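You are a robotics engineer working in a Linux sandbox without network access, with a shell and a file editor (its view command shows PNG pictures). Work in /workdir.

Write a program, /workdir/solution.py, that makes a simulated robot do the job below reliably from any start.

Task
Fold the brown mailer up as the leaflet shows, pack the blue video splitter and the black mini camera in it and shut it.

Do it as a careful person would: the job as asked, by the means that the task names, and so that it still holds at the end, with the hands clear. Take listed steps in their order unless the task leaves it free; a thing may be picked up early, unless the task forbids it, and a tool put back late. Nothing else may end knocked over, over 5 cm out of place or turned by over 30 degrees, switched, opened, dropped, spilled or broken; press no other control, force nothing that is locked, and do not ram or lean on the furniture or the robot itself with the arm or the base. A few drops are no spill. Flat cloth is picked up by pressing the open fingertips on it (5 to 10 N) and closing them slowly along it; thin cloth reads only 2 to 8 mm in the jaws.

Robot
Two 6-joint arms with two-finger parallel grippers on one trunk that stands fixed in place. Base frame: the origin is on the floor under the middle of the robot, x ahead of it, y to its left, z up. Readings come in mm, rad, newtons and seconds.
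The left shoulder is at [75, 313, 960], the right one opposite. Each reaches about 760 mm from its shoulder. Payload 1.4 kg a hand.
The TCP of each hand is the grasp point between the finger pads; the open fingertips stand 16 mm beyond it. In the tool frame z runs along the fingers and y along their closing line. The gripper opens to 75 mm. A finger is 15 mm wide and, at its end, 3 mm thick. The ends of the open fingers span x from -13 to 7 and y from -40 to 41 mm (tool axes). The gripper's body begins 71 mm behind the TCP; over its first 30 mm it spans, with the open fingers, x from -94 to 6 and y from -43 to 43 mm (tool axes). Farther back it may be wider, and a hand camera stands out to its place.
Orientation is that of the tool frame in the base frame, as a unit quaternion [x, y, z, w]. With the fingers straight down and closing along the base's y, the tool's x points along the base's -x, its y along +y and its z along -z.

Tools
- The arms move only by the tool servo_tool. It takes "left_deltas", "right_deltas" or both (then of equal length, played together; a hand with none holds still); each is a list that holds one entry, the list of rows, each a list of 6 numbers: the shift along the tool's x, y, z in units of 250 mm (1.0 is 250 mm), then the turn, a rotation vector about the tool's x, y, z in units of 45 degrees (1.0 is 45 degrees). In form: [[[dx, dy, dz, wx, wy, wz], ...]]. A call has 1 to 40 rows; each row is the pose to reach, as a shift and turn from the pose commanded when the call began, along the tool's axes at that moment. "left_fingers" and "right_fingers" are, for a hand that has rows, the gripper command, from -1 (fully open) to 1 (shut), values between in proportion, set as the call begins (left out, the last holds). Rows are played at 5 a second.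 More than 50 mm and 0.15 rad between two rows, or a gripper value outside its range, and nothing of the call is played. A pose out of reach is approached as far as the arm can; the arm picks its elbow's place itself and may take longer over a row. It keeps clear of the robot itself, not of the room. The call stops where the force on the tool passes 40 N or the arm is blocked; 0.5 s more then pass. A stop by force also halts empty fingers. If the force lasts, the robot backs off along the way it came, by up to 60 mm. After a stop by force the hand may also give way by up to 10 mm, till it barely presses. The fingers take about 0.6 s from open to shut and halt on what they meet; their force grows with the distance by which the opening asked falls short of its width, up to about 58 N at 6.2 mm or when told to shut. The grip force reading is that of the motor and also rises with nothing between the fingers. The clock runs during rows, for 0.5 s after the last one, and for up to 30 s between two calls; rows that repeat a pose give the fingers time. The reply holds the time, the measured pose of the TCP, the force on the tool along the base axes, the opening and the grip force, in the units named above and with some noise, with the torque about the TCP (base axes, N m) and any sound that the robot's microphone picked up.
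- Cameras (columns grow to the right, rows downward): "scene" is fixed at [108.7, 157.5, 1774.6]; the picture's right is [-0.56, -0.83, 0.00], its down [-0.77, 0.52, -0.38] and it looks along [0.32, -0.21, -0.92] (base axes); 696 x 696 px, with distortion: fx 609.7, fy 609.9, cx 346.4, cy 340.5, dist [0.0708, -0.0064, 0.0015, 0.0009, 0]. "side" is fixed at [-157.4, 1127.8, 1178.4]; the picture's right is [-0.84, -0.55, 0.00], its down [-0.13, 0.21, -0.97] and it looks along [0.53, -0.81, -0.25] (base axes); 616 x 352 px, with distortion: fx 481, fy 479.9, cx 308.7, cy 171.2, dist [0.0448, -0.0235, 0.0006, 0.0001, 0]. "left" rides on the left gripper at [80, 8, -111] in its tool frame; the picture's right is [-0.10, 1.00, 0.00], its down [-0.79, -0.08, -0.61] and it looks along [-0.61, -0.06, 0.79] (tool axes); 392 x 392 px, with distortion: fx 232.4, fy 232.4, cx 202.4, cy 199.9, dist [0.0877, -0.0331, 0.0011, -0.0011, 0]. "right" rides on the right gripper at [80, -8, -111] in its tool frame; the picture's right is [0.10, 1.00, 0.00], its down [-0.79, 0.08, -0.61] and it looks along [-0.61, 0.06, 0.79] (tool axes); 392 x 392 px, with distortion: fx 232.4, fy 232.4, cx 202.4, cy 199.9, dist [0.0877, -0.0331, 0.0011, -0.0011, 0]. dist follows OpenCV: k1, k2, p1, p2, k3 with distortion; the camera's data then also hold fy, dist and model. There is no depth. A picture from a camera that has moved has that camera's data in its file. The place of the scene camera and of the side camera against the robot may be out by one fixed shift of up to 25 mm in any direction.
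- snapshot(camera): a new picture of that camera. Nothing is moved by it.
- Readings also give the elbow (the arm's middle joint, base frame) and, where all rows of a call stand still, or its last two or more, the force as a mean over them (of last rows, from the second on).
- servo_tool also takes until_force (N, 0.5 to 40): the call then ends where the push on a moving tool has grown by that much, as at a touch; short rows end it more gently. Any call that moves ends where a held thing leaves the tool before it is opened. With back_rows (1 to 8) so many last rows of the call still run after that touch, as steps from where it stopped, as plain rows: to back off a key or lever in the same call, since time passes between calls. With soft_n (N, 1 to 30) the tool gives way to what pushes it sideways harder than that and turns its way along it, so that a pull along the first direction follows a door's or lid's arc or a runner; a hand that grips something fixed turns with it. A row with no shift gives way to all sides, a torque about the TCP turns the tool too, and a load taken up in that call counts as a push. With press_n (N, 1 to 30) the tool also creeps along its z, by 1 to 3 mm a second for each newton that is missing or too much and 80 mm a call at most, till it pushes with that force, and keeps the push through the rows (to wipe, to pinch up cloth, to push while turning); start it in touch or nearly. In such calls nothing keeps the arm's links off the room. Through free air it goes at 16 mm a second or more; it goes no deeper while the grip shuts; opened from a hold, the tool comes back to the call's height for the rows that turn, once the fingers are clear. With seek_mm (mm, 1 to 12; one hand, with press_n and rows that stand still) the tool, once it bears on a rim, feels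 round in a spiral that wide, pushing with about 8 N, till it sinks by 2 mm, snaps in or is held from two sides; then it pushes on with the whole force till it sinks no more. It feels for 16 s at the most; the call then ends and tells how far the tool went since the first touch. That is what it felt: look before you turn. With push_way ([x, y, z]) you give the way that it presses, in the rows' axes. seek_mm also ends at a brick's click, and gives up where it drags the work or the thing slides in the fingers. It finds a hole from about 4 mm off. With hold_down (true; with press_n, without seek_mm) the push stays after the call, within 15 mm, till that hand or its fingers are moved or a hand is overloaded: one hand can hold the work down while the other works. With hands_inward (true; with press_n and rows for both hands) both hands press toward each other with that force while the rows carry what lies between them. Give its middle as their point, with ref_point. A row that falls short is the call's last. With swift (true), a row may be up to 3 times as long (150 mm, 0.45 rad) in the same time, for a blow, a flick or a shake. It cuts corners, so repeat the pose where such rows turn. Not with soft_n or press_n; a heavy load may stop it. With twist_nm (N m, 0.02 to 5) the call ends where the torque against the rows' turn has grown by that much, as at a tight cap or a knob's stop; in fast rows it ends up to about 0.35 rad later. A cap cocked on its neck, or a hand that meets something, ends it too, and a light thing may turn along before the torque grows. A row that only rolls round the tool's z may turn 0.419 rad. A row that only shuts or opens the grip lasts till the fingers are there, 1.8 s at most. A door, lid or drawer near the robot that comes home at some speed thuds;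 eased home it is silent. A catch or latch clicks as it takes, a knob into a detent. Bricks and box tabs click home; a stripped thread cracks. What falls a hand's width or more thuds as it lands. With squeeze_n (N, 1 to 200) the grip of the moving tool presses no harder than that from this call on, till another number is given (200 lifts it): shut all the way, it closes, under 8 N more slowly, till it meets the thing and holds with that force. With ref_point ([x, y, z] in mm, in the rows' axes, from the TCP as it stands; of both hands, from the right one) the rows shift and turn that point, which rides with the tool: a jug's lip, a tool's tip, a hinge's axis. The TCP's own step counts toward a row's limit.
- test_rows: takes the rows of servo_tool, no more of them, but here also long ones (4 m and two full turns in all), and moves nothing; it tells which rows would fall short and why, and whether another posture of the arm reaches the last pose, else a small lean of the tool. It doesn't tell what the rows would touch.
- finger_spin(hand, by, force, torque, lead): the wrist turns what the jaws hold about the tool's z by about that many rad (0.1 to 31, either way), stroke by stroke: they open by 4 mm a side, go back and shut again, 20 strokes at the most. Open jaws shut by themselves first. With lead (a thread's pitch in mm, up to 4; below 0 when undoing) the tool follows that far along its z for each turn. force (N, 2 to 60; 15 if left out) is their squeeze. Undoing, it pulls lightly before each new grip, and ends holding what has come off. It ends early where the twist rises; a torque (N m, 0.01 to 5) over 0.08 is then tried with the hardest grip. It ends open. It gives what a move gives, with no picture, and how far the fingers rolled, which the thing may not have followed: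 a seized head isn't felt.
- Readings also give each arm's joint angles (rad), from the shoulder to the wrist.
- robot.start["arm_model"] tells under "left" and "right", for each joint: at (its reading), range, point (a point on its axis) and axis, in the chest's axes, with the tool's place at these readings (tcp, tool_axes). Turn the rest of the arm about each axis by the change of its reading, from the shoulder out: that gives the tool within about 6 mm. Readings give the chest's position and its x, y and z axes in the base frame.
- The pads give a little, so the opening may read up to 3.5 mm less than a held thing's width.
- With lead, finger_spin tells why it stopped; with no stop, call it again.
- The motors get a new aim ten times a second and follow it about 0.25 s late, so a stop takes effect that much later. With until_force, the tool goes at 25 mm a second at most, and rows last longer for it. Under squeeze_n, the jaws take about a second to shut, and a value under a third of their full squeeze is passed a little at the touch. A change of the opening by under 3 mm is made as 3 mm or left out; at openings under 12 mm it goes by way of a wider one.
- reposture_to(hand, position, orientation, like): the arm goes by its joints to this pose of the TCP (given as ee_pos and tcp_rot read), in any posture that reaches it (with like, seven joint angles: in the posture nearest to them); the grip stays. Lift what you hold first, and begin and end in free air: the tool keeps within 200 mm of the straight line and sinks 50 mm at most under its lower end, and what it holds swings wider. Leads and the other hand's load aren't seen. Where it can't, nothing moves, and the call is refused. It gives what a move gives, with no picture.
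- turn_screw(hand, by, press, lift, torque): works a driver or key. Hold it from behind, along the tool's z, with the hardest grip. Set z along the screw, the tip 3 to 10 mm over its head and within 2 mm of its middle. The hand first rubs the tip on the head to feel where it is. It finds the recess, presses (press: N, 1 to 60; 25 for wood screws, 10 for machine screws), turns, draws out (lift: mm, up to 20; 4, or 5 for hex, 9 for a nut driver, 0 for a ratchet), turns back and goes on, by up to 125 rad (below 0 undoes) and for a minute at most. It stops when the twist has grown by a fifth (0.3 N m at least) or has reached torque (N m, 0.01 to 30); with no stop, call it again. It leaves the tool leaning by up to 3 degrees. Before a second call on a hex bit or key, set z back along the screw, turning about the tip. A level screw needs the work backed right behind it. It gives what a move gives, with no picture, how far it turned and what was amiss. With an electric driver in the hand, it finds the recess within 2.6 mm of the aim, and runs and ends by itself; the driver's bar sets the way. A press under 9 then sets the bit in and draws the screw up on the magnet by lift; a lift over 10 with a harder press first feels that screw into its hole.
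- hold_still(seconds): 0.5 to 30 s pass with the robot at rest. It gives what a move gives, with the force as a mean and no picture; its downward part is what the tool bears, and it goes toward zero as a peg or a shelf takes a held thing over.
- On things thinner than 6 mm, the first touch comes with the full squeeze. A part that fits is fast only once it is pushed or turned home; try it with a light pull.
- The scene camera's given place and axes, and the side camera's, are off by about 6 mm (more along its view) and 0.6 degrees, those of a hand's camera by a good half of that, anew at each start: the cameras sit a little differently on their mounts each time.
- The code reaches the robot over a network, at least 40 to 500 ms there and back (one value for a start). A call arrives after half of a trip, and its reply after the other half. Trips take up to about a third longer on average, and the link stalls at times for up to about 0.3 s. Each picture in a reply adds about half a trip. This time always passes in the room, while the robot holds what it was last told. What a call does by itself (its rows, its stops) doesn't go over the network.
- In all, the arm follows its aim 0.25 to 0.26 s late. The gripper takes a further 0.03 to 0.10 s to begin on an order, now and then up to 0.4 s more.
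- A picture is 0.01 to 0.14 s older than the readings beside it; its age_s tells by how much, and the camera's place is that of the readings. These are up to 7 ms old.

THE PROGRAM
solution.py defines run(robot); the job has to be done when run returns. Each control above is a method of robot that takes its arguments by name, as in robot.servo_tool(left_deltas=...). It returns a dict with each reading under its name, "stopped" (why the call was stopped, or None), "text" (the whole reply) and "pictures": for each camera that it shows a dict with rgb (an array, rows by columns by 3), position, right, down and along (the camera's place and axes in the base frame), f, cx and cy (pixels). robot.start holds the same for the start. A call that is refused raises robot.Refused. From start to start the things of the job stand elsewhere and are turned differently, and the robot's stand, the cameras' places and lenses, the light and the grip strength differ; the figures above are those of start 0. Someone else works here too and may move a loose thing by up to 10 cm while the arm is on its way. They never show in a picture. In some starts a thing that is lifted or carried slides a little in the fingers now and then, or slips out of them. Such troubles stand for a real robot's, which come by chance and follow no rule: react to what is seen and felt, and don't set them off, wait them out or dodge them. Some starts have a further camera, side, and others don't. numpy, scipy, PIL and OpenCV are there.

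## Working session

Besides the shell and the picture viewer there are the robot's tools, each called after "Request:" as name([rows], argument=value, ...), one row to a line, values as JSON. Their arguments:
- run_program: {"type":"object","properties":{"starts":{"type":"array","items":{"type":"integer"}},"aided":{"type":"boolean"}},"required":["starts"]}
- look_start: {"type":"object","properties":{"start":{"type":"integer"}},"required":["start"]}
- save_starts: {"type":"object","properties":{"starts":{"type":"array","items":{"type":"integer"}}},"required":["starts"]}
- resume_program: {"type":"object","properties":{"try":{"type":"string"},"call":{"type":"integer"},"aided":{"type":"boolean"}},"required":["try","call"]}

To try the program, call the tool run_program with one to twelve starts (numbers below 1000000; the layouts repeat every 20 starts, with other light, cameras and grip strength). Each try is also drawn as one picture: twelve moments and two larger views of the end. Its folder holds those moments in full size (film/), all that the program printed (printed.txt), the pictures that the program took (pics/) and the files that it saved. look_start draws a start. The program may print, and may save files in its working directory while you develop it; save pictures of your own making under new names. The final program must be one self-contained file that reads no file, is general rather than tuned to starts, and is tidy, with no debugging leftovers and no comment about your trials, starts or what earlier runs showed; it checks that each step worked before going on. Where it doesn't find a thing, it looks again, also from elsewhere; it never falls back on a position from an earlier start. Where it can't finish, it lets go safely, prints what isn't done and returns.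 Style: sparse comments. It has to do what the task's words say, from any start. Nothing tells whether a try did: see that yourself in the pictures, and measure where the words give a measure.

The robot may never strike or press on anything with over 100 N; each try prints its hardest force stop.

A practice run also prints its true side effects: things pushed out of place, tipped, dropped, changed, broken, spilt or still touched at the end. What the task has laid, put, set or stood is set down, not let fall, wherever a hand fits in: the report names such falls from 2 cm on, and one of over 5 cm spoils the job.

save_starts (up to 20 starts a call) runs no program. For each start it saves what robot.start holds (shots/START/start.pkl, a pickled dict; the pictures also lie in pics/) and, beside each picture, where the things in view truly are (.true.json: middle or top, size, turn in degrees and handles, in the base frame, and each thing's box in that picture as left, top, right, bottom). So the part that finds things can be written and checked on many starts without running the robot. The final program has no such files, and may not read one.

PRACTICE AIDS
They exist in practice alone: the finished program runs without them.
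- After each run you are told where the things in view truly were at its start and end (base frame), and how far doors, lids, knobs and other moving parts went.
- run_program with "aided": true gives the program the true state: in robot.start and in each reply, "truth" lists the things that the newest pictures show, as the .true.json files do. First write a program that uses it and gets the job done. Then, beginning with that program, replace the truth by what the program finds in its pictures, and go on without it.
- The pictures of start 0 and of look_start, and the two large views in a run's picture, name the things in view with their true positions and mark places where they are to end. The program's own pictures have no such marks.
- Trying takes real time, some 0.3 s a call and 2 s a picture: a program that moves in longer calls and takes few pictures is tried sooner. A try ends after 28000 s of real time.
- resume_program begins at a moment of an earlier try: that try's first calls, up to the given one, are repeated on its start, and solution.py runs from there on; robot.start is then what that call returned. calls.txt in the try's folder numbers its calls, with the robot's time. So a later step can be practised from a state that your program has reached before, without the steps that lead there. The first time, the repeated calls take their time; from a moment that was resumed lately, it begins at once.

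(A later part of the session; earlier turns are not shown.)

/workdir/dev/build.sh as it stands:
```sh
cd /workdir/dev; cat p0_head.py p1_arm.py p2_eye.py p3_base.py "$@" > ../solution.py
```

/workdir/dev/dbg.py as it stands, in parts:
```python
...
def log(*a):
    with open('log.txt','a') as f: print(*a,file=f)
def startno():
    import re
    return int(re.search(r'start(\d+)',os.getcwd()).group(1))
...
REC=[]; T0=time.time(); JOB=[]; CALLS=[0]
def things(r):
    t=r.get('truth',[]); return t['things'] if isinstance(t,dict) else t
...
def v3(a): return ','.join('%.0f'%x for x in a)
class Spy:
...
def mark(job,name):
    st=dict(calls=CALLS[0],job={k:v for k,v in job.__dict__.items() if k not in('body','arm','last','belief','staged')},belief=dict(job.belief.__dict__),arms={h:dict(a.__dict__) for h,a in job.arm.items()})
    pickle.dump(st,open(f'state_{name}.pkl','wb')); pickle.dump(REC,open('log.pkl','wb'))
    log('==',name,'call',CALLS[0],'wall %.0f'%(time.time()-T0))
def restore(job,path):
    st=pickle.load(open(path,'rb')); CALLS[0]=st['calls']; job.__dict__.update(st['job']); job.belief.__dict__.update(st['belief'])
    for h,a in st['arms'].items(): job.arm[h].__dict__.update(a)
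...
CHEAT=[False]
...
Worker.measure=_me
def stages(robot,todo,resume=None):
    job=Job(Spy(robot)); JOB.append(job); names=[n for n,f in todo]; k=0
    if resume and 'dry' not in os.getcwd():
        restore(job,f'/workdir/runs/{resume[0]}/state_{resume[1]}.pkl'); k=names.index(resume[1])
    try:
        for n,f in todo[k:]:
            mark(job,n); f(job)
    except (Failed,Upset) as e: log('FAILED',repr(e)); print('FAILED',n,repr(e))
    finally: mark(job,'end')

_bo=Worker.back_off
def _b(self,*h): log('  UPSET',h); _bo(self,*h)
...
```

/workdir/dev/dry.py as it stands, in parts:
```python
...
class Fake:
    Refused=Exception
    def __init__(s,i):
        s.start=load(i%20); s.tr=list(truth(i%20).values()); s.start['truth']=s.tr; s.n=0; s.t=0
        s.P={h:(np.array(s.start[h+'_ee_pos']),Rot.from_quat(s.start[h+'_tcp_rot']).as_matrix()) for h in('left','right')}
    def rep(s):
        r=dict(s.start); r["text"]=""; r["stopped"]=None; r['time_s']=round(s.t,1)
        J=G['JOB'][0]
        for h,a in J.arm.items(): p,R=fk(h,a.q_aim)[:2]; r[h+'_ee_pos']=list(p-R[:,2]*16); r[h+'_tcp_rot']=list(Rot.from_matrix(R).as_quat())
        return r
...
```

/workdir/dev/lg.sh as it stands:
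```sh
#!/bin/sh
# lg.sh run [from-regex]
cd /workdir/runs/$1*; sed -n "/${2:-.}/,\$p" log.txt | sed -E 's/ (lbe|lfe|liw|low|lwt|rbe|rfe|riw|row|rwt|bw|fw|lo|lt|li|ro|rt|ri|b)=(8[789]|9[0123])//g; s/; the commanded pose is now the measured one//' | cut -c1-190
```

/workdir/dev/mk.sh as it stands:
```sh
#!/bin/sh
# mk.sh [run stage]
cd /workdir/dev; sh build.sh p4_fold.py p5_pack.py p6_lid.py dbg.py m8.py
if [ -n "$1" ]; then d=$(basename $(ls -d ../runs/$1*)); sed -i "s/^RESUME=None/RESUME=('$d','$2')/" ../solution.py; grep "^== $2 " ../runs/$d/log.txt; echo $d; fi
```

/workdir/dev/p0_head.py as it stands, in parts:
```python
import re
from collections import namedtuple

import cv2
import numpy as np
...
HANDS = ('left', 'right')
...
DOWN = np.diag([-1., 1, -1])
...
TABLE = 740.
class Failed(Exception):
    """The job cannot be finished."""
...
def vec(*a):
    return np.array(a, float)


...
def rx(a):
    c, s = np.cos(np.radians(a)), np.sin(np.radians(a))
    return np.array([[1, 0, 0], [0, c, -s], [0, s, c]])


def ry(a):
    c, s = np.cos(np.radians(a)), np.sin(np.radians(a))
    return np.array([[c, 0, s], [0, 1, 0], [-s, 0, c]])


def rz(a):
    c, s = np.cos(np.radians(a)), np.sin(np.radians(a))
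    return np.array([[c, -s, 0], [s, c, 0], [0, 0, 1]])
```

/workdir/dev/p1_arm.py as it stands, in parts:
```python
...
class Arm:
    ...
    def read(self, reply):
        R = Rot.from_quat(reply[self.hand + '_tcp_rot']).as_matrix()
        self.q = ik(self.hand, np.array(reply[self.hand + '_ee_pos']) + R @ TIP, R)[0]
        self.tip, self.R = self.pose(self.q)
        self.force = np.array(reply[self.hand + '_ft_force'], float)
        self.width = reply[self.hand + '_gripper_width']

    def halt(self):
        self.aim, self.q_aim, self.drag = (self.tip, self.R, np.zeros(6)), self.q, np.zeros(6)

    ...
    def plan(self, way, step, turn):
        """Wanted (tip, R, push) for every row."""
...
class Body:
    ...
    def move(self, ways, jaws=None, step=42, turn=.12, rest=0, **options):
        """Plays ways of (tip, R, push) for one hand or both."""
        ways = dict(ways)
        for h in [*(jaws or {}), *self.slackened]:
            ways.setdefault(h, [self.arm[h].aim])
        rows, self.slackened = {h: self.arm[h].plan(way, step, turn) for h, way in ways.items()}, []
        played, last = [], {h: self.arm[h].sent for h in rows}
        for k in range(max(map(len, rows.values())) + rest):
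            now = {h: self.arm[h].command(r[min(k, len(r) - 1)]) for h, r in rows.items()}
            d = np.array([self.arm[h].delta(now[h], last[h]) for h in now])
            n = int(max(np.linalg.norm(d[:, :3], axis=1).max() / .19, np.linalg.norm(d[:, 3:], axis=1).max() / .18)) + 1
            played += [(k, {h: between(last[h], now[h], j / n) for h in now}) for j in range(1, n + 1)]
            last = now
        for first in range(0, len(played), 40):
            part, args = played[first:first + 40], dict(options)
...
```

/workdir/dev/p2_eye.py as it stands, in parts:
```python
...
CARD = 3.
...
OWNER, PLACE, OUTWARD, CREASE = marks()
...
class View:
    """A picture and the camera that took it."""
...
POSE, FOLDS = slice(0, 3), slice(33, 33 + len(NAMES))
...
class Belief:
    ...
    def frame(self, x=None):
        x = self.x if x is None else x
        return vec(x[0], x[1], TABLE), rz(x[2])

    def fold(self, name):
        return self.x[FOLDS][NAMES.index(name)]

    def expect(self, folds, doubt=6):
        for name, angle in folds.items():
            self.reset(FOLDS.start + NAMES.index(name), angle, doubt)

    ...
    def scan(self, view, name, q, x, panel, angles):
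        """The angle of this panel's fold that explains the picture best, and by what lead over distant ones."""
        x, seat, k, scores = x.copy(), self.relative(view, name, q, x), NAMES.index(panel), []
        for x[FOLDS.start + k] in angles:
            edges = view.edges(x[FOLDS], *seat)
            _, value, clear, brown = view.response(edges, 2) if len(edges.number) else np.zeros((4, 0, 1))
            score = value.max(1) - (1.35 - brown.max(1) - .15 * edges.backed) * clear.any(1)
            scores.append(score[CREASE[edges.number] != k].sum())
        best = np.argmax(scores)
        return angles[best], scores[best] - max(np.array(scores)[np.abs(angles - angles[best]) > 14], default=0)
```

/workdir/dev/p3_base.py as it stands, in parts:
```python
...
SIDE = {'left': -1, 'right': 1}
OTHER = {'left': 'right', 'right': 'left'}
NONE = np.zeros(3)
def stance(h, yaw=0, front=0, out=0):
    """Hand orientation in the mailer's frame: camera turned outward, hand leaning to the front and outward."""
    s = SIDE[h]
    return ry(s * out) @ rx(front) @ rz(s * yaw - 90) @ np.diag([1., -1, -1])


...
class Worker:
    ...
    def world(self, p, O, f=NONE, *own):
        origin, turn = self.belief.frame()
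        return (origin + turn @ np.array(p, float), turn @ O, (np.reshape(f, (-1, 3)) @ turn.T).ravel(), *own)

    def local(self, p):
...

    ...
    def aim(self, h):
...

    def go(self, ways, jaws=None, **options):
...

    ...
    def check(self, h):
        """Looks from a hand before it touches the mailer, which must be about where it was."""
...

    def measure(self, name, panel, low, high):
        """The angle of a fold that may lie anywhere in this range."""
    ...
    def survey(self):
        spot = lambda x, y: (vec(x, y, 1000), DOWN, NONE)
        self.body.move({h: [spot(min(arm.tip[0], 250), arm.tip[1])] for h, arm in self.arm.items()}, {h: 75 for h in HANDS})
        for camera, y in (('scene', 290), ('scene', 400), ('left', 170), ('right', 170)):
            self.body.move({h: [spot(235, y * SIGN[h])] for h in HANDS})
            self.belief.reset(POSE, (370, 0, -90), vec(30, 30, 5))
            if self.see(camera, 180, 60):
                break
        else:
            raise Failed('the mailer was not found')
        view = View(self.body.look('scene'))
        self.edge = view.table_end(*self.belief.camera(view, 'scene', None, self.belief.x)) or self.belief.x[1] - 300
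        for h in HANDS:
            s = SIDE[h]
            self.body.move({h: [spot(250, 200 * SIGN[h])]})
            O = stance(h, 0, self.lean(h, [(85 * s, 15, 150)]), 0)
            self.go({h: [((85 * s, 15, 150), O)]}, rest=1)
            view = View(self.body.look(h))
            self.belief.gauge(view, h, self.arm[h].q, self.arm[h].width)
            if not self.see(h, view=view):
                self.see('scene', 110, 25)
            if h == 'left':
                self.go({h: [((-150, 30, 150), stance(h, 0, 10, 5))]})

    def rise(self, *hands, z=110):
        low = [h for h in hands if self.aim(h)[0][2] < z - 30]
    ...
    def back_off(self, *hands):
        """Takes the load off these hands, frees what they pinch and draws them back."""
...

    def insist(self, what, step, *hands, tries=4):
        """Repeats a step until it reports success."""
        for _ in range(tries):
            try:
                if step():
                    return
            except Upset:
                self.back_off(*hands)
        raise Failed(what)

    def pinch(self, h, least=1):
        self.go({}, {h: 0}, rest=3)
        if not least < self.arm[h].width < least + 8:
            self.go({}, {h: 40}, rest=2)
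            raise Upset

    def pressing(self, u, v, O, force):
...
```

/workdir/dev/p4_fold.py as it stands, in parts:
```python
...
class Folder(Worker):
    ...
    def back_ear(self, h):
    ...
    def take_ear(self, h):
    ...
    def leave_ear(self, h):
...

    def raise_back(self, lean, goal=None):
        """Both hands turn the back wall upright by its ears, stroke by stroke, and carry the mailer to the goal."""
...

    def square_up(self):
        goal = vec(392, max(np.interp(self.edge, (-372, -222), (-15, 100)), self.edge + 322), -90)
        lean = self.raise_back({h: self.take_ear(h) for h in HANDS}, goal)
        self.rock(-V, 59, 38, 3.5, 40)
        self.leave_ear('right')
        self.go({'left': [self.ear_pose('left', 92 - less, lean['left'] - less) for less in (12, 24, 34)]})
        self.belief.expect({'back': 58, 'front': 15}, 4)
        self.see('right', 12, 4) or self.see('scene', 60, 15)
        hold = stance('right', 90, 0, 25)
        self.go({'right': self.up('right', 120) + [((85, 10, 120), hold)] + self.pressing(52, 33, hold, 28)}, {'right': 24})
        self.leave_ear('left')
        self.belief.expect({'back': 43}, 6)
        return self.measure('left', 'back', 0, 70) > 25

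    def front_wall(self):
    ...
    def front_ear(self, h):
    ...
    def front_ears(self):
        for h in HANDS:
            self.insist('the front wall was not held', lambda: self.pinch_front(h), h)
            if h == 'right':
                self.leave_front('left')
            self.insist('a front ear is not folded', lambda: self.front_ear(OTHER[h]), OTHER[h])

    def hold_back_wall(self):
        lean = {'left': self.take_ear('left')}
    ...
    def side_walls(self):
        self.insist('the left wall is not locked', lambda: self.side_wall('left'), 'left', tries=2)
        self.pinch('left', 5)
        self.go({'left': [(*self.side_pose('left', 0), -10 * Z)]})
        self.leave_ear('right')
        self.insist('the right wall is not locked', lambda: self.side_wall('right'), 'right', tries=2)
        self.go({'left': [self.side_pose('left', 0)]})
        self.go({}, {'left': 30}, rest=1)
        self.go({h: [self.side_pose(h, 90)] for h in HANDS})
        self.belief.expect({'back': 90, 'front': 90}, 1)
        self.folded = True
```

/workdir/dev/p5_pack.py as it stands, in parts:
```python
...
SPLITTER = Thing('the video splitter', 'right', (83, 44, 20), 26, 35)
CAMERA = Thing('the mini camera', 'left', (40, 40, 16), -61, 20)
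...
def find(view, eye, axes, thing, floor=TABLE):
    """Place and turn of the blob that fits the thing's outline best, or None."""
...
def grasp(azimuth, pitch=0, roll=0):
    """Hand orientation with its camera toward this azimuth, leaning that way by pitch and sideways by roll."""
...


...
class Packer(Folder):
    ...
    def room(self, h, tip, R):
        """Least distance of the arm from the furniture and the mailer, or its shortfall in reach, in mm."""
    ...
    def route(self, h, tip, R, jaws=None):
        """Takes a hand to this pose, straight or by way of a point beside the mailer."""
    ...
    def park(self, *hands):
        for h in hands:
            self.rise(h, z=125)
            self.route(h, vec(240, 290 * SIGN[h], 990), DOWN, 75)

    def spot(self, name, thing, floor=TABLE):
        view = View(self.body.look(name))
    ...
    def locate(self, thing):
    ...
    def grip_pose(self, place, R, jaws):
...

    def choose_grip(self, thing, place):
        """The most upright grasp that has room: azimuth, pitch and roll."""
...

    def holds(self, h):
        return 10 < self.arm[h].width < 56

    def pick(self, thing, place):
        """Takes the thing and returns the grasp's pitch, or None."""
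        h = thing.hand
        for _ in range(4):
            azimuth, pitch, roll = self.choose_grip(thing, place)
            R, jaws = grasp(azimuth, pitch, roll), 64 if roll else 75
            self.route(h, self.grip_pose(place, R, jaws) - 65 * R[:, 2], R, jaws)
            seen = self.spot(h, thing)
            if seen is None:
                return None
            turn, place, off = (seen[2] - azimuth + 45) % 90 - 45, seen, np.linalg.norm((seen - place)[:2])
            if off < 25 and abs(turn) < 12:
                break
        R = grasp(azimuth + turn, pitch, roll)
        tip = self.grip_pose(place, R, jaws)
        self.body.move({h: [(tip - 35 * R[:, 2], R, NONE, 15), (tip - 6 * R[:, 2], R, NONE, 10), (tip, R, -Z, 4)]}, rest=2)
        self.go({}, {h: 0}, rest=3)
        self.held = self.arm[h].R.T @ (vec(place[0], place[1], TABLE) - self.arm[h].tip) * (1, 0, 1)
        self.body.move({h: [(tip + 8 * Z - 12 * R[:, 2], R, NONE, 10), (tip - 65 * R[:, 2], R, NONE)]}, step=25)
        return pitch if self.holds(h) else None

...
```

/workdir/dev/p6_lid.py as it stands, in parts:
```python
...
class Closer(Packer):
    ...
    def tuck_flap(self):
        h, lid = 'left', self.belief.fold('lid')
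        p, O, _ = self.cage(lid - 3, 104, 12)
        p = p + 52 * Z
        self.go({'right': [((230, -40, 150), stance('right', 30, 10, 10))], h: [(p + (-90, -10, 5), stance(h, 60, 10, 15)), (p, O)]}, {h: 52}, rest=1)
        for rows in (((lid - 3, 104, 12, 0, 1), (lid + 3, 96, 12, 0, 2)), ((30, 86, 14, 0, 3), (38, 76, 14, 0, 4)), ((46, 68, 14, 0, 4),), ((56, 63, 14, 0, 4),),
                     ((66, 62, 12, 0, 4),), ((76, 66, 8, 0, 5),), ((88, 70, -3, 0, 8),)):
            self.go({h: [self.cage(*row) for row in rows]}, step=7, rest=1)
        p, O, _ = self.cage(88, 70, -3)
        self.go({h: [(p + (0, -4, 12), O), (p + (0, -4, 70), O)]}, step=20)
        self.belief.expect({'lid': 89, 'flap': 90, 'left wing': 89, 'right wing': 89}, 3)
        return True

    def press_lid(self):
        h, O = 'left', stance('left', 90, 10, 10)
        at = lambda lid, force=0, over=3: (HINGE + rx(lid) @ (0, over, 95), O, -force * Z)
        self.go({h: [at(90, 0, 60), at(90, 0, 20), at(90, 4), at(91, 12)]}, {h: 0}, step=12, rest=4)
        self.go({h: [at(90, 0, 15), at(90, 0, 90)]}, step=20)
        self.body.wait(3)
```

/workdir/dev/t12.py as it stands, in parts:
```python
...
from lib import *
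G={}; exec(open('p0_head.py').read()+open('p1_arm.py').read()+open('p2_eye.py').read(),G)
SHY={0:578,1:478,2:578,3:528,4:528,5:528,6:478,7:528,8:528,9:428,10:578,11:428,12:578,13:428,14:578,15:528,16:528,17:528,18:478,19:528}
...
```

View /tmp/a.png

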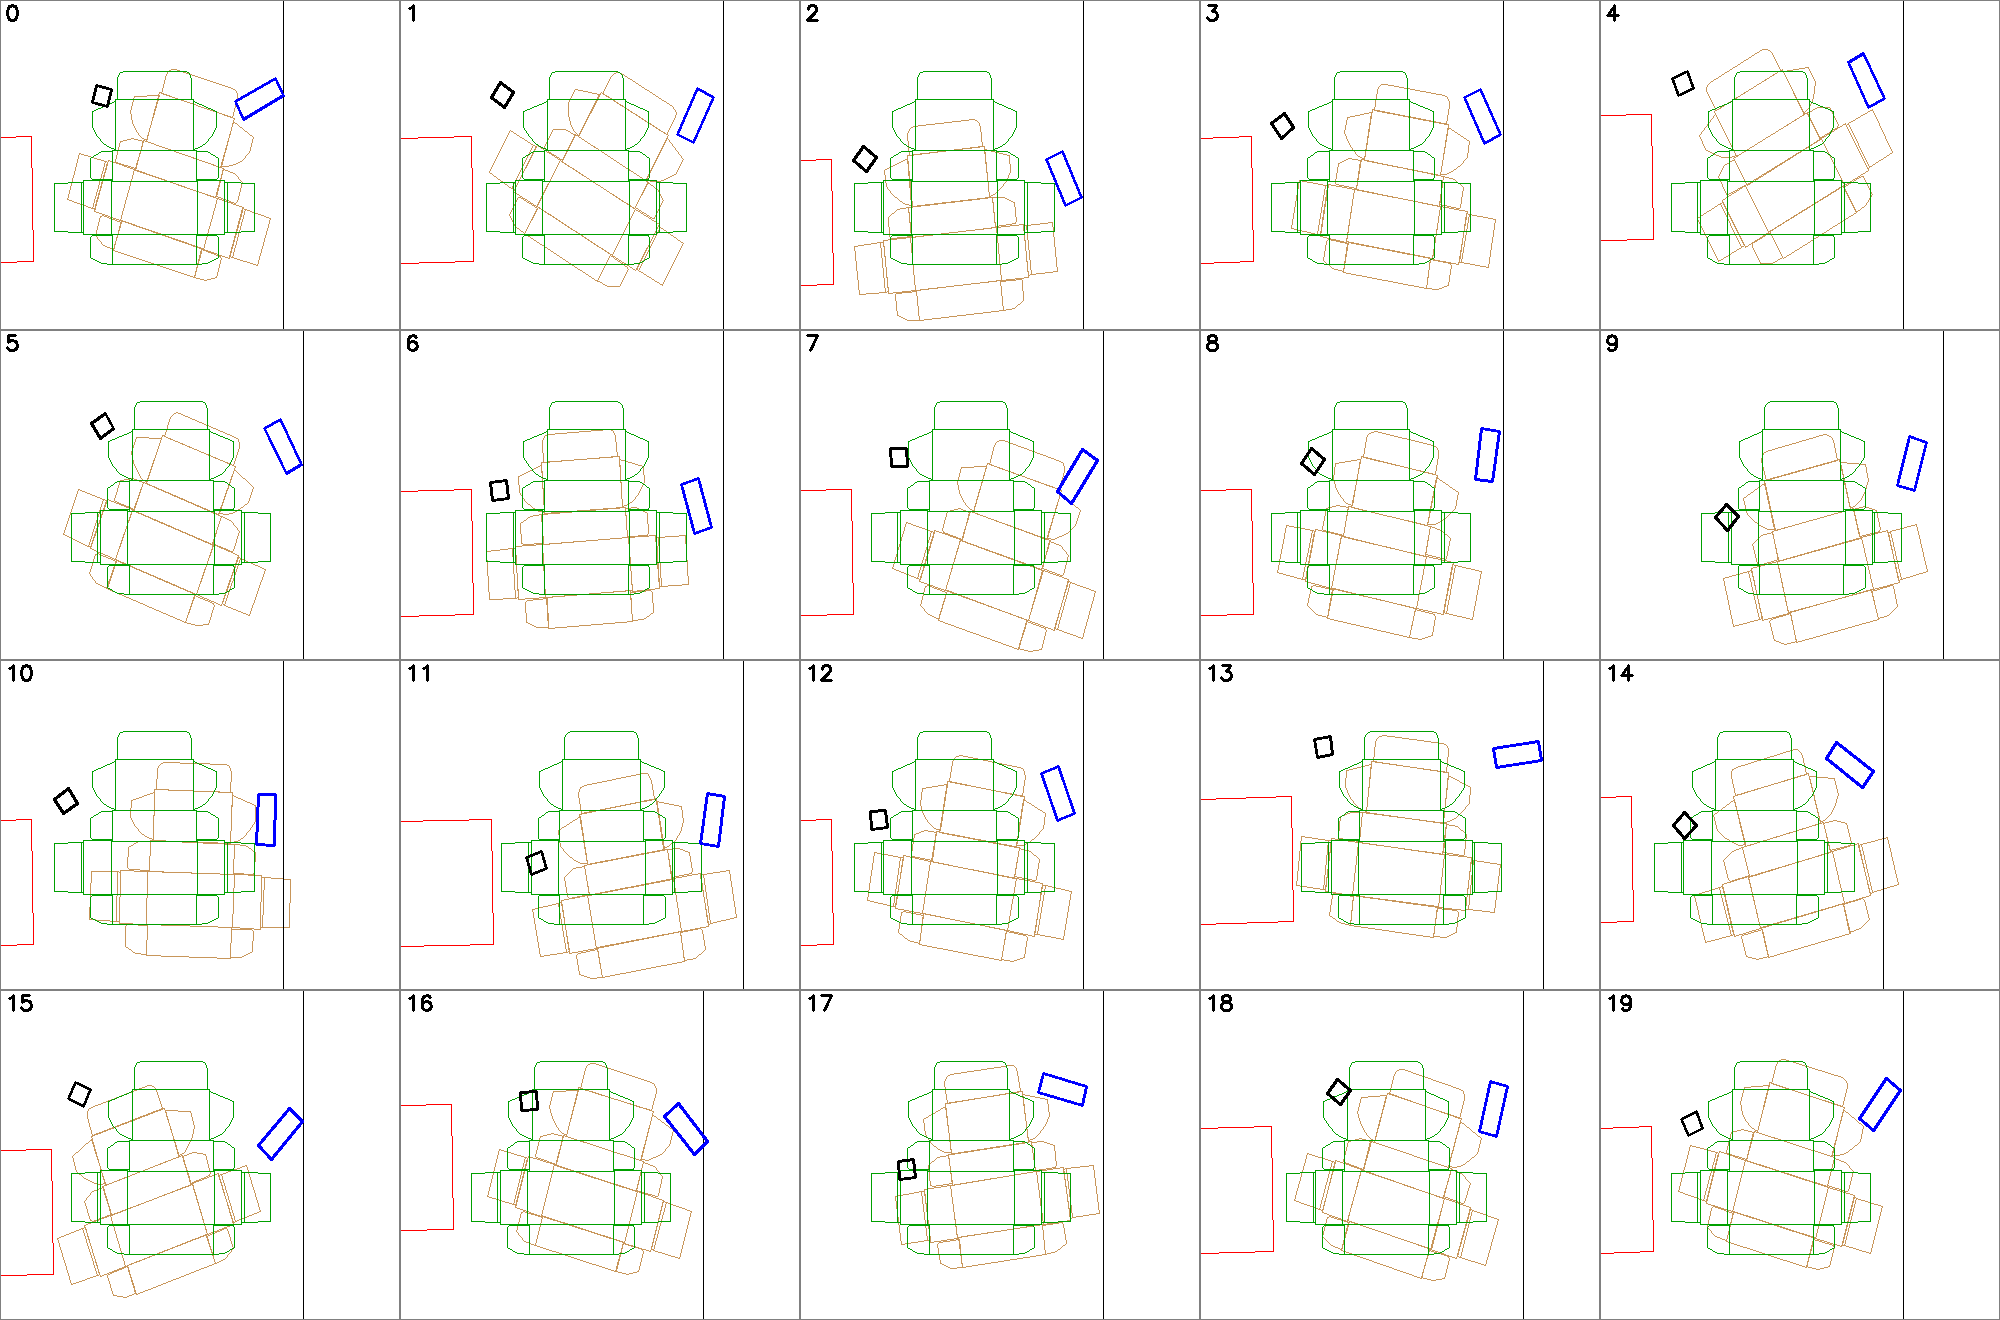

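```bash
cd /workdir/dev && grep -hE "SPOT|GRIP" ../runs/02[234]_start13/log.txt | cut -c1-170; sh lg.sh 028 | tail -22; sh lg.sh 027 | tail -12
```

```text
  SPOT scene the video splitter 628,-296,97 0.88 true [('643,-294,750', -82.0, 0)] local 297,230,0
  GRIP 97,15,12 room 18
  SPOT right the video splitter 636,-300,98 0.94 true [('643,-294,750', -82.0, 0)] local 301,238,0
  SPOT right the video splitter None 0.65 true [('424,-18,753', 92.0, 0)] local None
  SPOT scene the mini camera 644,188,10 0.89 true [('660,191,751', 100.0, 0)] local -182,283,0
  GRIP 190,25,0 room 29
  SPOT left the mini camera 648,188,9 0.95 true [('660,191,751', 100.0, 0)] local -182,287,0
  SPOT scene the mini camera None 0.65 true [('375,203,751', 69.0, 0)] local None
  SPOT scene the mini camera 361,201,60 0.86 true [('375,203,751', 69.0, 0)] local -214,1,0
  GRIP 60,5,0 room 24
  SPOT left the mini camera None 0.65 true [('375,203,751', 69.0, 0)] local None
  SPOT scene the mini camera 361,202,59 0.87 true [('375,203,751', 69.0, 0)] local -215,1,0
  GRIP 59,5,0 room 25
  SPOT left the mini camera None 0.65 true [('375,203,751', 69.0, 0)] local None
  SPOT scene the mini camera 361,202,59 0.86 true [('375,203,751', 69.0, 0)] local -215,1,0
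  GRIP 59,5,0 room 25
  SPOT left the mini camera None 0.65 true [('375,203,751', 69.0, 0)] local None
  SPOT scene the mini camera 361,201,60 0.86 true [('375,203,751', 69.0, 0)] local -214,1,0
  GRIP 60,5,0 room 24
  SPOT left the mini camera None 0.65 true [('375,203,751', 69.0, 0)] local None
  SPOT scene the mini camera 361,201,60 0.86 true [('375,203,751', 69.0, 0)] local -214,1,0
  GRIP 60,5,0 room 24
  SPOT left the mini camera None 0.65 true [('375,203,751', 69.0, 0)] local None
  SPOT scene the mini camera 361,201,60 0.87 true [('375,203,751', 69.0, 0)] local -214,1,0
  GRIP 60,5,0 room 24
  SPOT left the mini camera None 0.65 true [('375,203,751', 69.0, 0)] local None
  SPOT scene the video splitter 627,-296,97 0.89 true [('643,-294,750', -82.0, 0)] local 296,230,0
  GRIP 97,15,12 room 18
  SPOT right the video splitter 635,-301,98 0.94 true [('643,-294,750', -82.0, 0)] local 302,237,0
  SPOT right the video splitter 394,-36,95 0.93 true [('405,-36,753', 94.0, 0)] local 23,18,0
  SPOT scene the mini camera 644,188,10 0.89 true [('660,191,751', 100.0, 0)] local -186,281,0
  GRIP 190,30,0 room 29
  SPOT left the mini camera 649,187,9 0.96 true [('660,191,751', 100.0, 0)] local -185,286,0
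  GRIP 248,5,0 room 24
  SPOT left the mini camera 356,201,68 0.97 true [('369,204,751', 69.0, 0)] local -216,-6,0
  SPOT left the mini camera 382,46,2 0.94 true [('394,49,754', -87.0, 0)] local -60,15,0
== tuckf call 231 wall 7
stages:6 #232 503s L -127,16,199 e1,-1,-1 F1,0,-1 w68/0 | R 134,9,201 e2,-2,1 F0,0,-2 w68/0 l=20 llw=80 rlw=80 tf=51 @364,-13,-83
  see left OK 127 149 pose 351.3,-14.4,-83.4 moved 0.1,0.1,0.2 f=89 l=20 f=51 lw=79 rw=80
  see right OK 119 130 pose 350.5,-13.9,-82.9 moved -0.8,0.5,0.5 f=89 l=20 f=50 lw=80 rw=80
tuck_flap:4 #235 509s L 0,1,219 e0,-4,-6 F-4,-3,-2 w52/0 | R 231,-43,149 e1,-3,-1 F-0,0,0 w68/0 l=20 llw=80 rlw=80 tf=51 @364,-13,-83
tuck_flap:7 #236 513s L 0,-6,155 e0,-3,1 F3,2,4 w52/0 l=23 llw=83 rlw=82 tf=100 @364,-13,-83
tuck_flap:7 #237 516s L -0,-14,120 e-0,-2,-4 F-1,0,5 w52/2 l=40 llw=88 riw=86 rlw=88 rwt=95 tf=115 @364,-13,-83
tuck_flap:7 #238 517s L -1,-18,112 e-1,-3,0 F-0,-2,8 w52/3 l=46 llw=88 riw=86 rlw=88 rwt=95 tf=114 @364,-13,-83
tuck_flap:7 #239 519s L -1,-24,100 e-1,-6,0 F-0,-2,8 w52/3 l=58 llw=88 riw=86 rlw=88 rwt=95 tf=109 @364,-13,-83
   TEXT ['stopped in row 3 (left hand): the held thing left the tool']
tuck_flap:7 #240 521s L -1,-29,87 e0,0,0 F-0,1,0 w52/0 l=74 llw=89 riw=86 rlw=88 rwt=95 tf=102 @364,-13,-83
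tuck_flap:7 #241 522s L -1,-33,78 e-1,-2,-6 F-2,-3,4 w52/1 l=82 llw=89 riw=86 rlw=88 rwt=95 tf=97 @364,-13,-83
tuck_flap:7 #242 523s L -2,-34,71 e-2,3,-4 F-1,-2,7 w52/0 l=91 llw=89 riw=86 rlw=88 rwt=95 tf=88 @364,-13,-83
tuck_flap:9 #243 525s L -2,-43,142 e-2,-2,-3 F0,-1,-3 w52/0 l=91 llw=89 riw=86 rlw=88 rwt=95 tf=88 @364,-13,-83
== press call 243 wall 57
press_lid:3 #244 529s L -7,-43,68 e-7,-7,-3 F-0,0,16 w0/44 l=91 llw=89 riw=86 rlw=88 rwt=95 tf=88 @364,-13,-83
press_lid:4 #245 532s L 1,-38,157 e1,-2,-2 F0,1,-2 w0/44 l=91 llw=89 riw=86 rlw=88 rwt=95 tf=88 @364,-13,-83
wait #246 535s  l=91 llw=89 riw=86 rlw=88 rwt=95 tf=88 @364,-13,-83
== end call 246 wall 71
tuck_flap:7 #233 510s L 2,-12,154 e2,-5,-1 F5,4,6 w52/2 l=25 llw=84 rlw=82 tf=97 @364,-13,-83
tuck_flap:7 #234 512s L -8,-44,96 e-8,-27,-21 F0,-1,3 w52/0 l=71 llw=89 rlw=89 tf=58 @365,-12,-84
tuck_flap:7 #235 514s L -9,-42,85 e-9,-25,-21 F1,-1,5 w52/0 l=78 llw=89 rlw=89 tf=56 @366,-12,-84
tuck_flap:7 #236 515s L -9,-40,79 e-9,-21,-20 F-1,-1,4 w52/0 l=82 llw=89 rlw=89 tf=54 @366,-12,-84
tuck_flap:7 #237 517s L -9,-42,73 e-9,-11,-10 F-3,-4,6 w52/0 l=86 llw=89 rlw=89 tf=48 @366,-12,-84
tuck_flap:7 #238 519s L -9,-42,75 e-9,-5,1 F-3,-3,12 w52/0 l=87 llw=89 rlw=89 tf=44 @366,-12,-84
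tuck_flap:9 #239 521s L -2,-45,139 e-2,-4,-6 F-2,-0,-2 w52/0 l=62 llw=89 rlw=89 tf=44 @366,-12,-84
== press call 239 wall 40
press_lid:3 #240 525s L -0,-46,74 e-0,-10,4 F1,-2,18 w0/44 l=87 llw=89 rlw=89 tf=35 @366,-12,-84
press_lid:4 #241 527s L -0,-41,153 e-0,-5,-6 F-1,-1,-2 w0/45 l=64 llw=89 rlw=89 tf=42 @366,-12,-84
wait #242 531s  l=64 llw=89 rlw=89 tf=42 @366,-12,-84
== end call 242 wall 61
```

```bash
cd /workdir/dev && for f in p1_arm p3_base p4_fold p5_pack p6_lid m8; do cp $f.py old/${f}_029.py; done && python3 - <<'E'
def sub(f,*pairs):
    s=open(f).read()
    for a,b in zip(pairs[::2],pairs[1::2]):
        assert s.count(a)==1,(f,a,s.count(a))
        s=s.replace(a,b)
    open(f,'w').write(s)
sub('p1_arm.py',
'''        ways = dict(ways)
        for h in [*(jaws or {}), *self.slackened]:
            ways.setdefault(h, [self.arm[h].aim])
        rows, self.slackened = {h: self.arm[h].plan(way, step, turn) for h, way in ways.items()}, []
''','''        while self.slackened:
            arm = self.arm[self.slackened.pop()]
            held, arm.aim = arm.aim, (*arm.aim[:2], np.zeros(6))
            if held[2].any():
                self.move({arm.hand: [held]})
        ways = {**{h: [self.arm[h].aim] for h in jaws or {}}, **ways}
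        rows = {h: self.arm[h].plan(way, step, turn) for h, way in ways.items()}
''',
"        self.width = reply[self.hand + '_gripper_width']\n",
"        self.width, self.grip = reply[self.hand + '_gripper_width'], reply[self.hand + '_grasp_force']\n")
sub('p2_eye.py',
'''        best = np.argmax(scores)
''','''        best = np.argmax(scores + 4 * np.exp(-.5 * ((angles - self.fold(panel)) / 12) ** 2))
''')
sub('p3_base.py',
'''        for _ in range(tries):
            try:
                if step():
                    return
            except Upset:
                self.back_off(*hands)
''','''        upset = False
        for _ in range(tries):
            try:
                if upset:
                    self.back_off(*hands)
                upset = False
                if step():
                    return
            except Upset:
                upset = True
''',
'''        for h in hands:
            self.arm[h].halt()
        self.go({h: [self.aim(h)] for h in hands}, {h: max(self.arm[h].width + 8, 30) for h in hands if self.arm[h].width > 1}, rest=3)
''','''        for h in hands:
            self.arm[h].halt()
        loose = {h: max(self.arm[h].width + 8, 30) for h in hands if self.arm[h].width > 1 and not self.holds(h)}
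        self.go({h: [self.aim(h)] for h in hands}, loose, rest=3)
''',
'''    def pinch(self, h, least=1):
''','''    def holds(self, h):
        return 15 < self.arm[h].width < 56 and self.arm[h].grip > 15

    def pinch(self, h, least=1):
''')
sub('p4_fold.py',
'''    def square_up(self):
        goal = vec(392, max(np.interp(self.edge, (-372, -222), (-15, 100)), self.edge + 322), -90)
        lean = self.raise_back({h: self.take_ear(h) for h in HANDS}, goal)
''','''    def station(self):
        """Where both hands reach all round the mailer."""
        return vec(392, max(np.interp(self.edge, (-372, -222), (-15, 100)), self.edge + 322), -90)

    def square_up(self):
        lean = self.raise_back({h: self.take_ear(h) for h in HANDS}, self.station())
''',
"self.pressing(52, 33, hold, 28)}, {'right': 24})","self.pressing(52, 33, hold, 24)}, {'right': 31})")
s=open('p5_pack.py').read()
a=s.index("    def holds(self, h):"); b=s.index("    def pick(self")
s=s[:a]+s[b:]
a=s.index("    def pick(self")
s=s[:a]+'''    def pick(self, thing):
        """Takes the thing from the table, and notes where it sits in the hand."""
        h, place = thing.hand, self.locate(thing)
        for _ in range(4):
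            azimuth, pitch, roll = self.choose_grip(thing, place)
            R, jaws = grasp(azimuth, pitch, roll), 64 if roll else 75
            self.route(h, self.grip_pose(place, R, jaws) - 65 * R[:, 2], R, jaws)
            seen = self.spot(h, thing)
            if seen is None:
                self.park(h)
                return False
            turn, place, off = (seen[2] - azimuth + 45) % 90 - 45, seen, np.linalg.norm((seen - place)[:2])
            if off < 25 and abs(turn) < 12:
                break
        R = grasp(azimuth + turn, pitch, roll)
        tip = self.grip_pose(place, R, jaws)
        self.body.move({h: [(tip - 35 * R[:, 2], R, NONE, 15), (tip - 6 * R[:, 2], R, NONE, 10), (tip, R, -Z, 4)]}, rest=2)
        self.go({}, {h: 0}, rest=3)
        self.pitch, self.held = pitch, self.arm[h].R.T @ (vec(place[0], place[1], TABLE) - self.arm[h].tip) * (1, 0, 1)
        self.body.move({h: [(tip + 8 * Z - 12 * R[:, 2], R, NONE, 10), (tip - 65 * R[:, 2], R, NONE)]}, step=25)
        if not self.holds(h):
            self.park(h)
        return self.holds(h)

    def put(self, h, foot, O):
        """Sets the held thing down with its foot at this place of the mailer's frame; False if it was lost on the way."""
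        tip = foot - O @ self.held + 22 * abs(O[2, 1]) * Z
        above = lambda z: (tip + z * (Z - 1.3 * abs(O[2, 1]) * V), O)
        self.route(h, *self.world(*above(104))[:2])
        if self.holds(h) and foot[2]:
            self.check(h)
            self.go({h: [above(96)]})
        if self.holds(h):
            self.go({h: [above(16), (*above(2), NONE, 6), (tip, O, -3 * Z)]}, step=16, rest=2)
        placed = self.holds(h)
        if placed:
            self.go({h: [above(3)]}, {h: self.arm[h].width + 11}, rest=3)
        self.go({h: [(*above(max(30, self.aim(h)[0][2] - tip[2])), NONE, 12), above(115)]}, step=25, rest=1)
        return placed

    def set_aside(self, h, spot, turn):
        turn = self.belief.frame()[1].T @ rz(turn)
        return self.put(h, self.local(vec(*spot[:2], TABLE)), turn @ stance(h, 25) @ ry(-self.pitch))

    def clear_way(self):
        """Moves the mini camera to where the blank neither sweeps over it nor hides it."""
        h, start, goal = CAMERA.hand, self.belief.x[POSE].copy(), self.station()
        poses = np.linspace(start, goal, 6)
        swept = np.concatenate([PLACE[:, :2] @ rz(a)[:2, :2].T + (x, y) for x, y, a in poses])
        free = lambda p: np.linalg.norm(swept - p[:2], axis=1).min()
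        spots = [goal + rz(goal[2]) @ (u, v, 0) for u, v in ((-222, 125), (-228, 150), (-245, 130), (-245, 175))]
        spot = next((p for p in spots if free(p) > 48), None)
        place = self.locate(CAMERA)
        if spot is None or free(place) > 40 and np.linalg.norm((place - spot)[:2]) < 70:
            return True
        return (self.holds(h) or self.pick(CAMERA)) and self.set_aside(h, spot, goal[2])

    def packed(self, name, thing):
        place = self.spot(name, thing, TABLE + CARD)
        return place is not None and (np.abs(self.local(vec(*place[:2], TABLE))[:2]) < (95, 55)).all()

    def pack(self, thing):
        h = thing.hand
        if not self.holds(h) and (self.packed('scene', thing) or not self.pick(thing)):
            return self.packed('scene', thing)
        if self.pitch > thing.pitch:
            self.set_aside(h, self.world((215 * SIDE[h], 0, 0), DOWN)[0], self.belief.x[2])
            self.park(h)
            return False
        self.put(h, vec(thing.berth, 18, CARD), rx(22) @ stance(h, 90, 0, self.pitch))
        done = self.packed(h, thing)
        self.park(h)
        return done
'''
s=s.replace('''        if not self.holds(h) and (self.packed('scene', thing) or not self.pick(thing)):
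            return self.packed('scene', thing)
''','''        if not self.holds(h):
            if self.packed('scene', thing):
                return True
            if not self.pick(thing):
                return False
''')
s=s.replace('''        place = self.locate(CAMERA)
        if spot is None or free(place) > 40 and np.linalg.norm((place - spot)[:2]) < 70:
            return True
        return (self.holds(h) or self.pick(CAMERA)) and self.set_aside(h, spot, goal[2])
''','''        if not self.holds(h):
            place = self.locate(CAMERA)
            if spot is None or free(place) > 40 and np.linalg.norm((place - spot)[:2]) < 70:
                return True
            if not self.pick(CAMERA):
                return False
        self.set_aside(h, spot, goal[2])
        self.park(h)
        return False
''')
open('p5_pack.py','w').write(s)
E
cat > p7_job.py <<'E'


class Job(Closer):
    def steps(self):
        """What is achieved, how, the hands that draw back after an upset, and the number of tries."""
        return [('find the mailer', self.survey, HANDS, 2),
                ('clear the way', self.clear_way, ['left'], 6),
                ('fold the right back ear', lambda: self.back_ear('right'), HANDS, 5),
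                ('fold the left back ear', lambda: self.back_ear('left'), HANDS, 5),
                ('raise the back wall', self.square_up, HANDS, 2),
                ('raise the front wall', self.front_wall, ['left'], 5),
                ('fold the front ears', self.front_ears, HANDS, 1),
                ('hold the back wall upright', self.hold_back_wall, HANDS, 1),
                ('lock the side walls', self.side_walls, HANDS, 1),
                ('pack ' + SPLITTER.name, lambda: self.pack(SPLITTER), ['right'], 7),
                ('pack ' + CAMERA.name, lambda: self.pack(CAMERA), ['left'], 7),
                ('fold the wings', self.crease_wings, HANDS, 3),
                ('fold the flap', self.crease_flap, HANDS, 3),
                ('tuck the wings in', self.tuck_wings, HANDS, 3),
                ('shut the lid', self.shut, ['left'], 3)]

    def let_go(self):
        self.back_off(*HANDS)
        for h in HANDS:
            if self.holds(h):
                self.set_aside(h, self.world((230 * SIDE[h], 125 * (not self.folded), 0), DOWN)[0], self.belief.x[2])
        self.park(*HANDS)

    def work(self):
        steps = self.steps()
        try:
            while steps:
                what, step, hands, tries = steps[0]
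                self.insist(what, step, *hands, tries=tries)
                steps.pop(0)
            print('The mailer is packed and shut.')
        except (Failed, self.body.robot.Refused) as error:
            print(f'Stopped at: {error}. Not done:', ', '.join(step[0] for step in steps))
            with suppress(Upset, self.body.robot.Refused):
                self.let_go()


def run(robot):
    Job(robot).work()
E
python3 - <<'E'
def sub(f,*pairs):
    s=open(f).read()
    for a,b in zip(pairs[::2],pairs[1::2]):
        assert s.count(a)==1,(f,a,s.count(a))
        s=s.replace(a,b)
    open(f,'w').write(s)
import os; os.chdir('/workdir/dev')
sub('p0_head.py',"from collections import namedtuple\n","from collections import namedtuple\nfrom contextlib import suppress\n")
sub('p3_base.py','''                self.go({h: [((-150, 30, 150), stance(h, 0, 10, 5))]})
''','''                self.go({h: [((-150, 30, 150), stance(h, 0, 10, 5))]})
        return True
''')
sub('p4_fold.py','''lambda: self.front_ear(OTHER[h]), OTHER[h])
''','''lambda: self.front_ear(OTHER[h]), OTHER[h])
        return True
''','''        self.leave_ear('left')

    def side_wall(''','''        self.leave_ear('left')
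        return True

    def side_wall(''','''        self.folded = True
''','''        self.folded = True
        self.park(*HANDS)
        return True
''')
sub('p6_lid.py','''        self.belief.expect({'lid': 89, 'flap': 90, 'left wing': 89, 'right wing': 89}, 3)
        return True
''','''        self.belief.expect({'lid': 89, 'flap': 90, 'left wing': 89, 'right wing': 89}, 3)

    def shut(self):
        self.tuck_flap()
        self.measure('left', 'lid', 20, 95)
        self.park(*HANDS)
        if self.measure('scene', 'lid', 20, 95) < 82:
            raise Failed('shut the lid')
        return True
''')
s=open('dbg.py').read()
a=s.index("def stages(")
b=s.index("_bo=Worker.back_off")
s=s[:a]+s[b:]
open('dbg.py','w').write(s)
E
cat > m8.py <<'E'
CHEAT[0]=False
SHY={0:578,1:478,2:578,3:528,4:528,5:528,6:478,7:528,8:528,9:428,10:578,11:428,12:578,13:428,14:578,15:528,16:528,17:528,18:478,19:528}
DRY='dry' in os.getcwd()
_spot=Packer.spot
def _sp(self,name,thing,floor=TABLE):
    x=None if DRY else _spot(self,name,thing,floor)
    t=[t for t in things(self.body.robot.start if DRY else REC[-1]['r']) if t['name'].endswith(thing.name[4:])]
    if DRY: return self.__dict__.setdefault('staged',{}).setdefault(thing.name,vec(*t[0]['centre'][:2],t[0]['yaw']))
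    log('  SPOT',name,thing.name,None if x is None else v3(x),'%.2f'%find.score,'true',[(v3(t['centre']),t['yaw'],t['tilt']) for t in t],'local',None if x is None else v3(self.local(np.r_[x[:2],740])))
    return x
Packer.spot=_sp
_cg=Packer.choose_grip
def _c(self,thing,place):
    g=_cg(self,thing,place); R=grasp(*g); log('  GRIP',v3(g),'room %.0f'%self.room(thing.hand,self.grip_pose(place,R,62),R))
    if DRY: print('   grip',thing.name,v3(place),v3(g),'room %.0f'%self.room(thing.hand,self.grip_pose(place,R,62),R))
    return g
Packer.choose_grip=_c
if DRY:
    Worker.holds=lambda s,h:s.__dict__.get('has')==h
    _pk=Packer.pick
    def _p(s,thing):
        s.has=thing.hand; s.thing=thing; return _pk(s,thing)
    Packer.pick=_p
    _put=Packer.put
    def _pt(s,h,foot,O):
        R=s.belief.frame()[1]@O; s.staged[s.thing.name]=np.r_[s.world(foot,DOWN)[0][:2],np.degrees(np.arctan2(R[1,1],R[0,1]))+90]; r=_put(s,h,foot,O); s.has=None; return r
    Packer.put=_pt
    Worker.pinch=lambda s,h,least=1:s.go({},{h:0},rest=3)
    View.table_end=lambda *a:SHY[startno()%20]-800
    _sw=Folder.side_wall; Folder.side_wall=lambda s,h:_sw(s,h) or True
STAGES='survey clear earR earL square front fears hold sides splitter camera wings flap tuckw shut'.split()
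_steps=Job.steps
def _st(job):
    def wrap(name,f):
        def g():
            if name not in job.marked: job.marked.append(name); mark(job,name)
            else: log('  AGAIN',name)
            r=f()
            if name=='survey': log('  EDGE',job.edge,SHY[startno()%20]-786)
            return r
        return g
    job.marked=[]; out=[(w,wrap(n,f),*r) for n,(w,f,*r) in zip(STAGES,_steps(job))]
    return out[STAGES.index(RESUME[1]) if RESUME and not DRY else 0:STAGES.index(UNTIL)+1]
Job.steps=_st
_lg=Job.let_go
def _l(job): log('FAILED'); mark(job,'fail'); _lg(job)
Job.let_go=_l
RESUME=None
UNTIL='shut'
def run(robot):
    job=Job(Spy(robot)); JOB.append(job)
    if RESUME and not DRY: restore(job,f'/workdir/runs/{RESUME[0]}/state_{RESUME[1]}.pkl')
    try: job.work()
    finally: mark(job,'end')
E
sed -i 's/p6_lid.py dbg.py/p6_lid.py p7_job.py dbg.py/' mk.sh; sh mk.sh; python3 dry.py $(seq 0 19) > /tmp/dry.txt;  grep -E "grip|^start|Stop" /tmp/dry.txt | awk '/^start/{print $2,$4,s;s="";next}{s=s" | "$4" "$5" g"$6" r"$8}'; grep -vE "grip|^start|packed and|side_wall.*platform" /tmp/dry.txt | awk '{print $1,$2,$3}' | sort | uniq -c | sort -rn | head -30
```

```text
      1 Stopped at: Can'tTraceback (most recent call last):
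  File "/workdir/dev/dry.py", line 55, in <module>
    f=Fake(i); G['run'](f); print('start',i,'time',round(f.t),'calls',f.n)
               ~~~~~~~~^^^
  File "<string>", line 1473, in run
  File "<string>", line 1386, in mark
_pickle.PicklingError: Can't pickle <class '__main__.Thing'>: attribute lookup Thing on __main__ failed
```

```bash
cd /workdir/dev && sed -i 's/s.thing=thing;/s.thing=thing.name;/; s/s.staged\[s.thing.name\]/s.staged[s.thing]/' m8.py && sed -i 's/    Refused=Exception/    Refused=ZeroDivisionError/' dry.py && sh mk.sh; python3 dry.py $(seq 0 19) > /tmp/dry.txt;  grep -E "grip|^start|Stop" /tmp/dry.txt | awk '/^start/{print $2,$4,s;s="";next}{s=s" | "$4" "$5" g"$6" r"$8}'; grep -vE "grip|^start|packed and|side_wall.*platform" /tmp/dry.txt | awk '{print $1,$2,$3}' | sort | uniq -c | sort -rn | head -30
```

```text
0 451  | camera 640,245,-14 g166,25,0 r25 | splitter 634,-148,117 g117,30,18 r22 | camera 567,345,155 g155,10,0 r35
1 450  | splitter 596,-238,-26 g154,15,0 r19 | camera 642,243,-34 g146,30,0 r35 | camera 392,238,155 g245,5,0 r25
2 429  | splitter 457,-160,-155 g-155,5,-6 r22 | camera 500,337,-38 g142,5,0 r38
3 425  | splitter 595,-207,-154 g-154,15,-12 r22 | camera 574,293,-54 g126,10,0 r28
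4 461  | camera 668,292,23 g203,35,0 r34 | splitter 674,-166,27 g207,35,0 r14 | camera 522,307,155 g155,5,0 r38
5 448  | camera 640,243,33 g213,30,0 r27 | splitter 594,-208,28 g208,15,-12 r17 | camera 567,307,155 g155,10,0 r38
6 432  | splitter 462,-241,16 g196,5,0 r38 | camera 497,252,-82 g-82,5,0 r30
7 455  | camera 570,252,-87 g-87,5,0 r31 | splitter 528,-193,146 g146,25,0 r17 | camera 517,284,155 g155,5,0 r33
8 447  | camera 561,218,52 g142,10,0 r37 | splitter 575,-218,172 g172,25,0 r15 | camera 517,284,155 g155,5,0 r33
9 448  | camera 437,182,137 g137,5,0 r38 | splitter 556,-280,-16 g164,5,0 r25 | camera 517,207,155 g155,5,0 r33
10 430  | splitter 498,-166,-2 g178,5,0 r19 | camera 539,335,-146 g124,5,0 r38
11 448  | camera 403,159,109 g109,5,0 r38 | splitter 498,-282,-8 g172,5,0 r38 | camera 517,207,155 g155,5,0 r33
12 427  | splitter 557,-145,21 g201,10,0 r20 | camera 498,303,96 g186,5,0 r24
13 452  | camera 660,191,100 g190,35,0 r34 | splitter 643,-294,-82 g98,15,18 r19 | camera 517,207,155 g155,5,0 r33
14 450  | camera 486,288,45 g135,5,0 r38 | splitter 620,-124,54 g234,15,-18 r7 | camera 517,322,155 g155,5,0 r33
15 450  | splitter 534,-201,-43 g137,40,6 r13 | splitter 392,-153,205 g205,20,0 r15 | camera 622,301,-115 g155,20,0 r17
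16 448  | camera 607,178,2 g182,20,0 r24 | splitter 544,-216,-139 g-139,5,-18 r7 | camera 542,290,155 g155,5,0 r38
17 454  | camera 455,233,6 g96,5,0 r38 | splitter 632,-157,-105 g-105,10,-18 r3 | camera 517,284,155 g155,5,0 r33
18 447  | camera 626,153,52 g142,30,0 r35 | splitter 589,-233,-14 g166,15,0 r31 | camera 542,251,155 g155,5,0 r38
19 432  | splitter 599,-200,143 g143,15,6 r2 | camera 556,269,23 g113,5,0 r36
      3 survey:2 left margin
      2 survey:2 right margin
      2 rock:9 right margin
      2 rock:9 left margin
      1 rock:10 left margin
```

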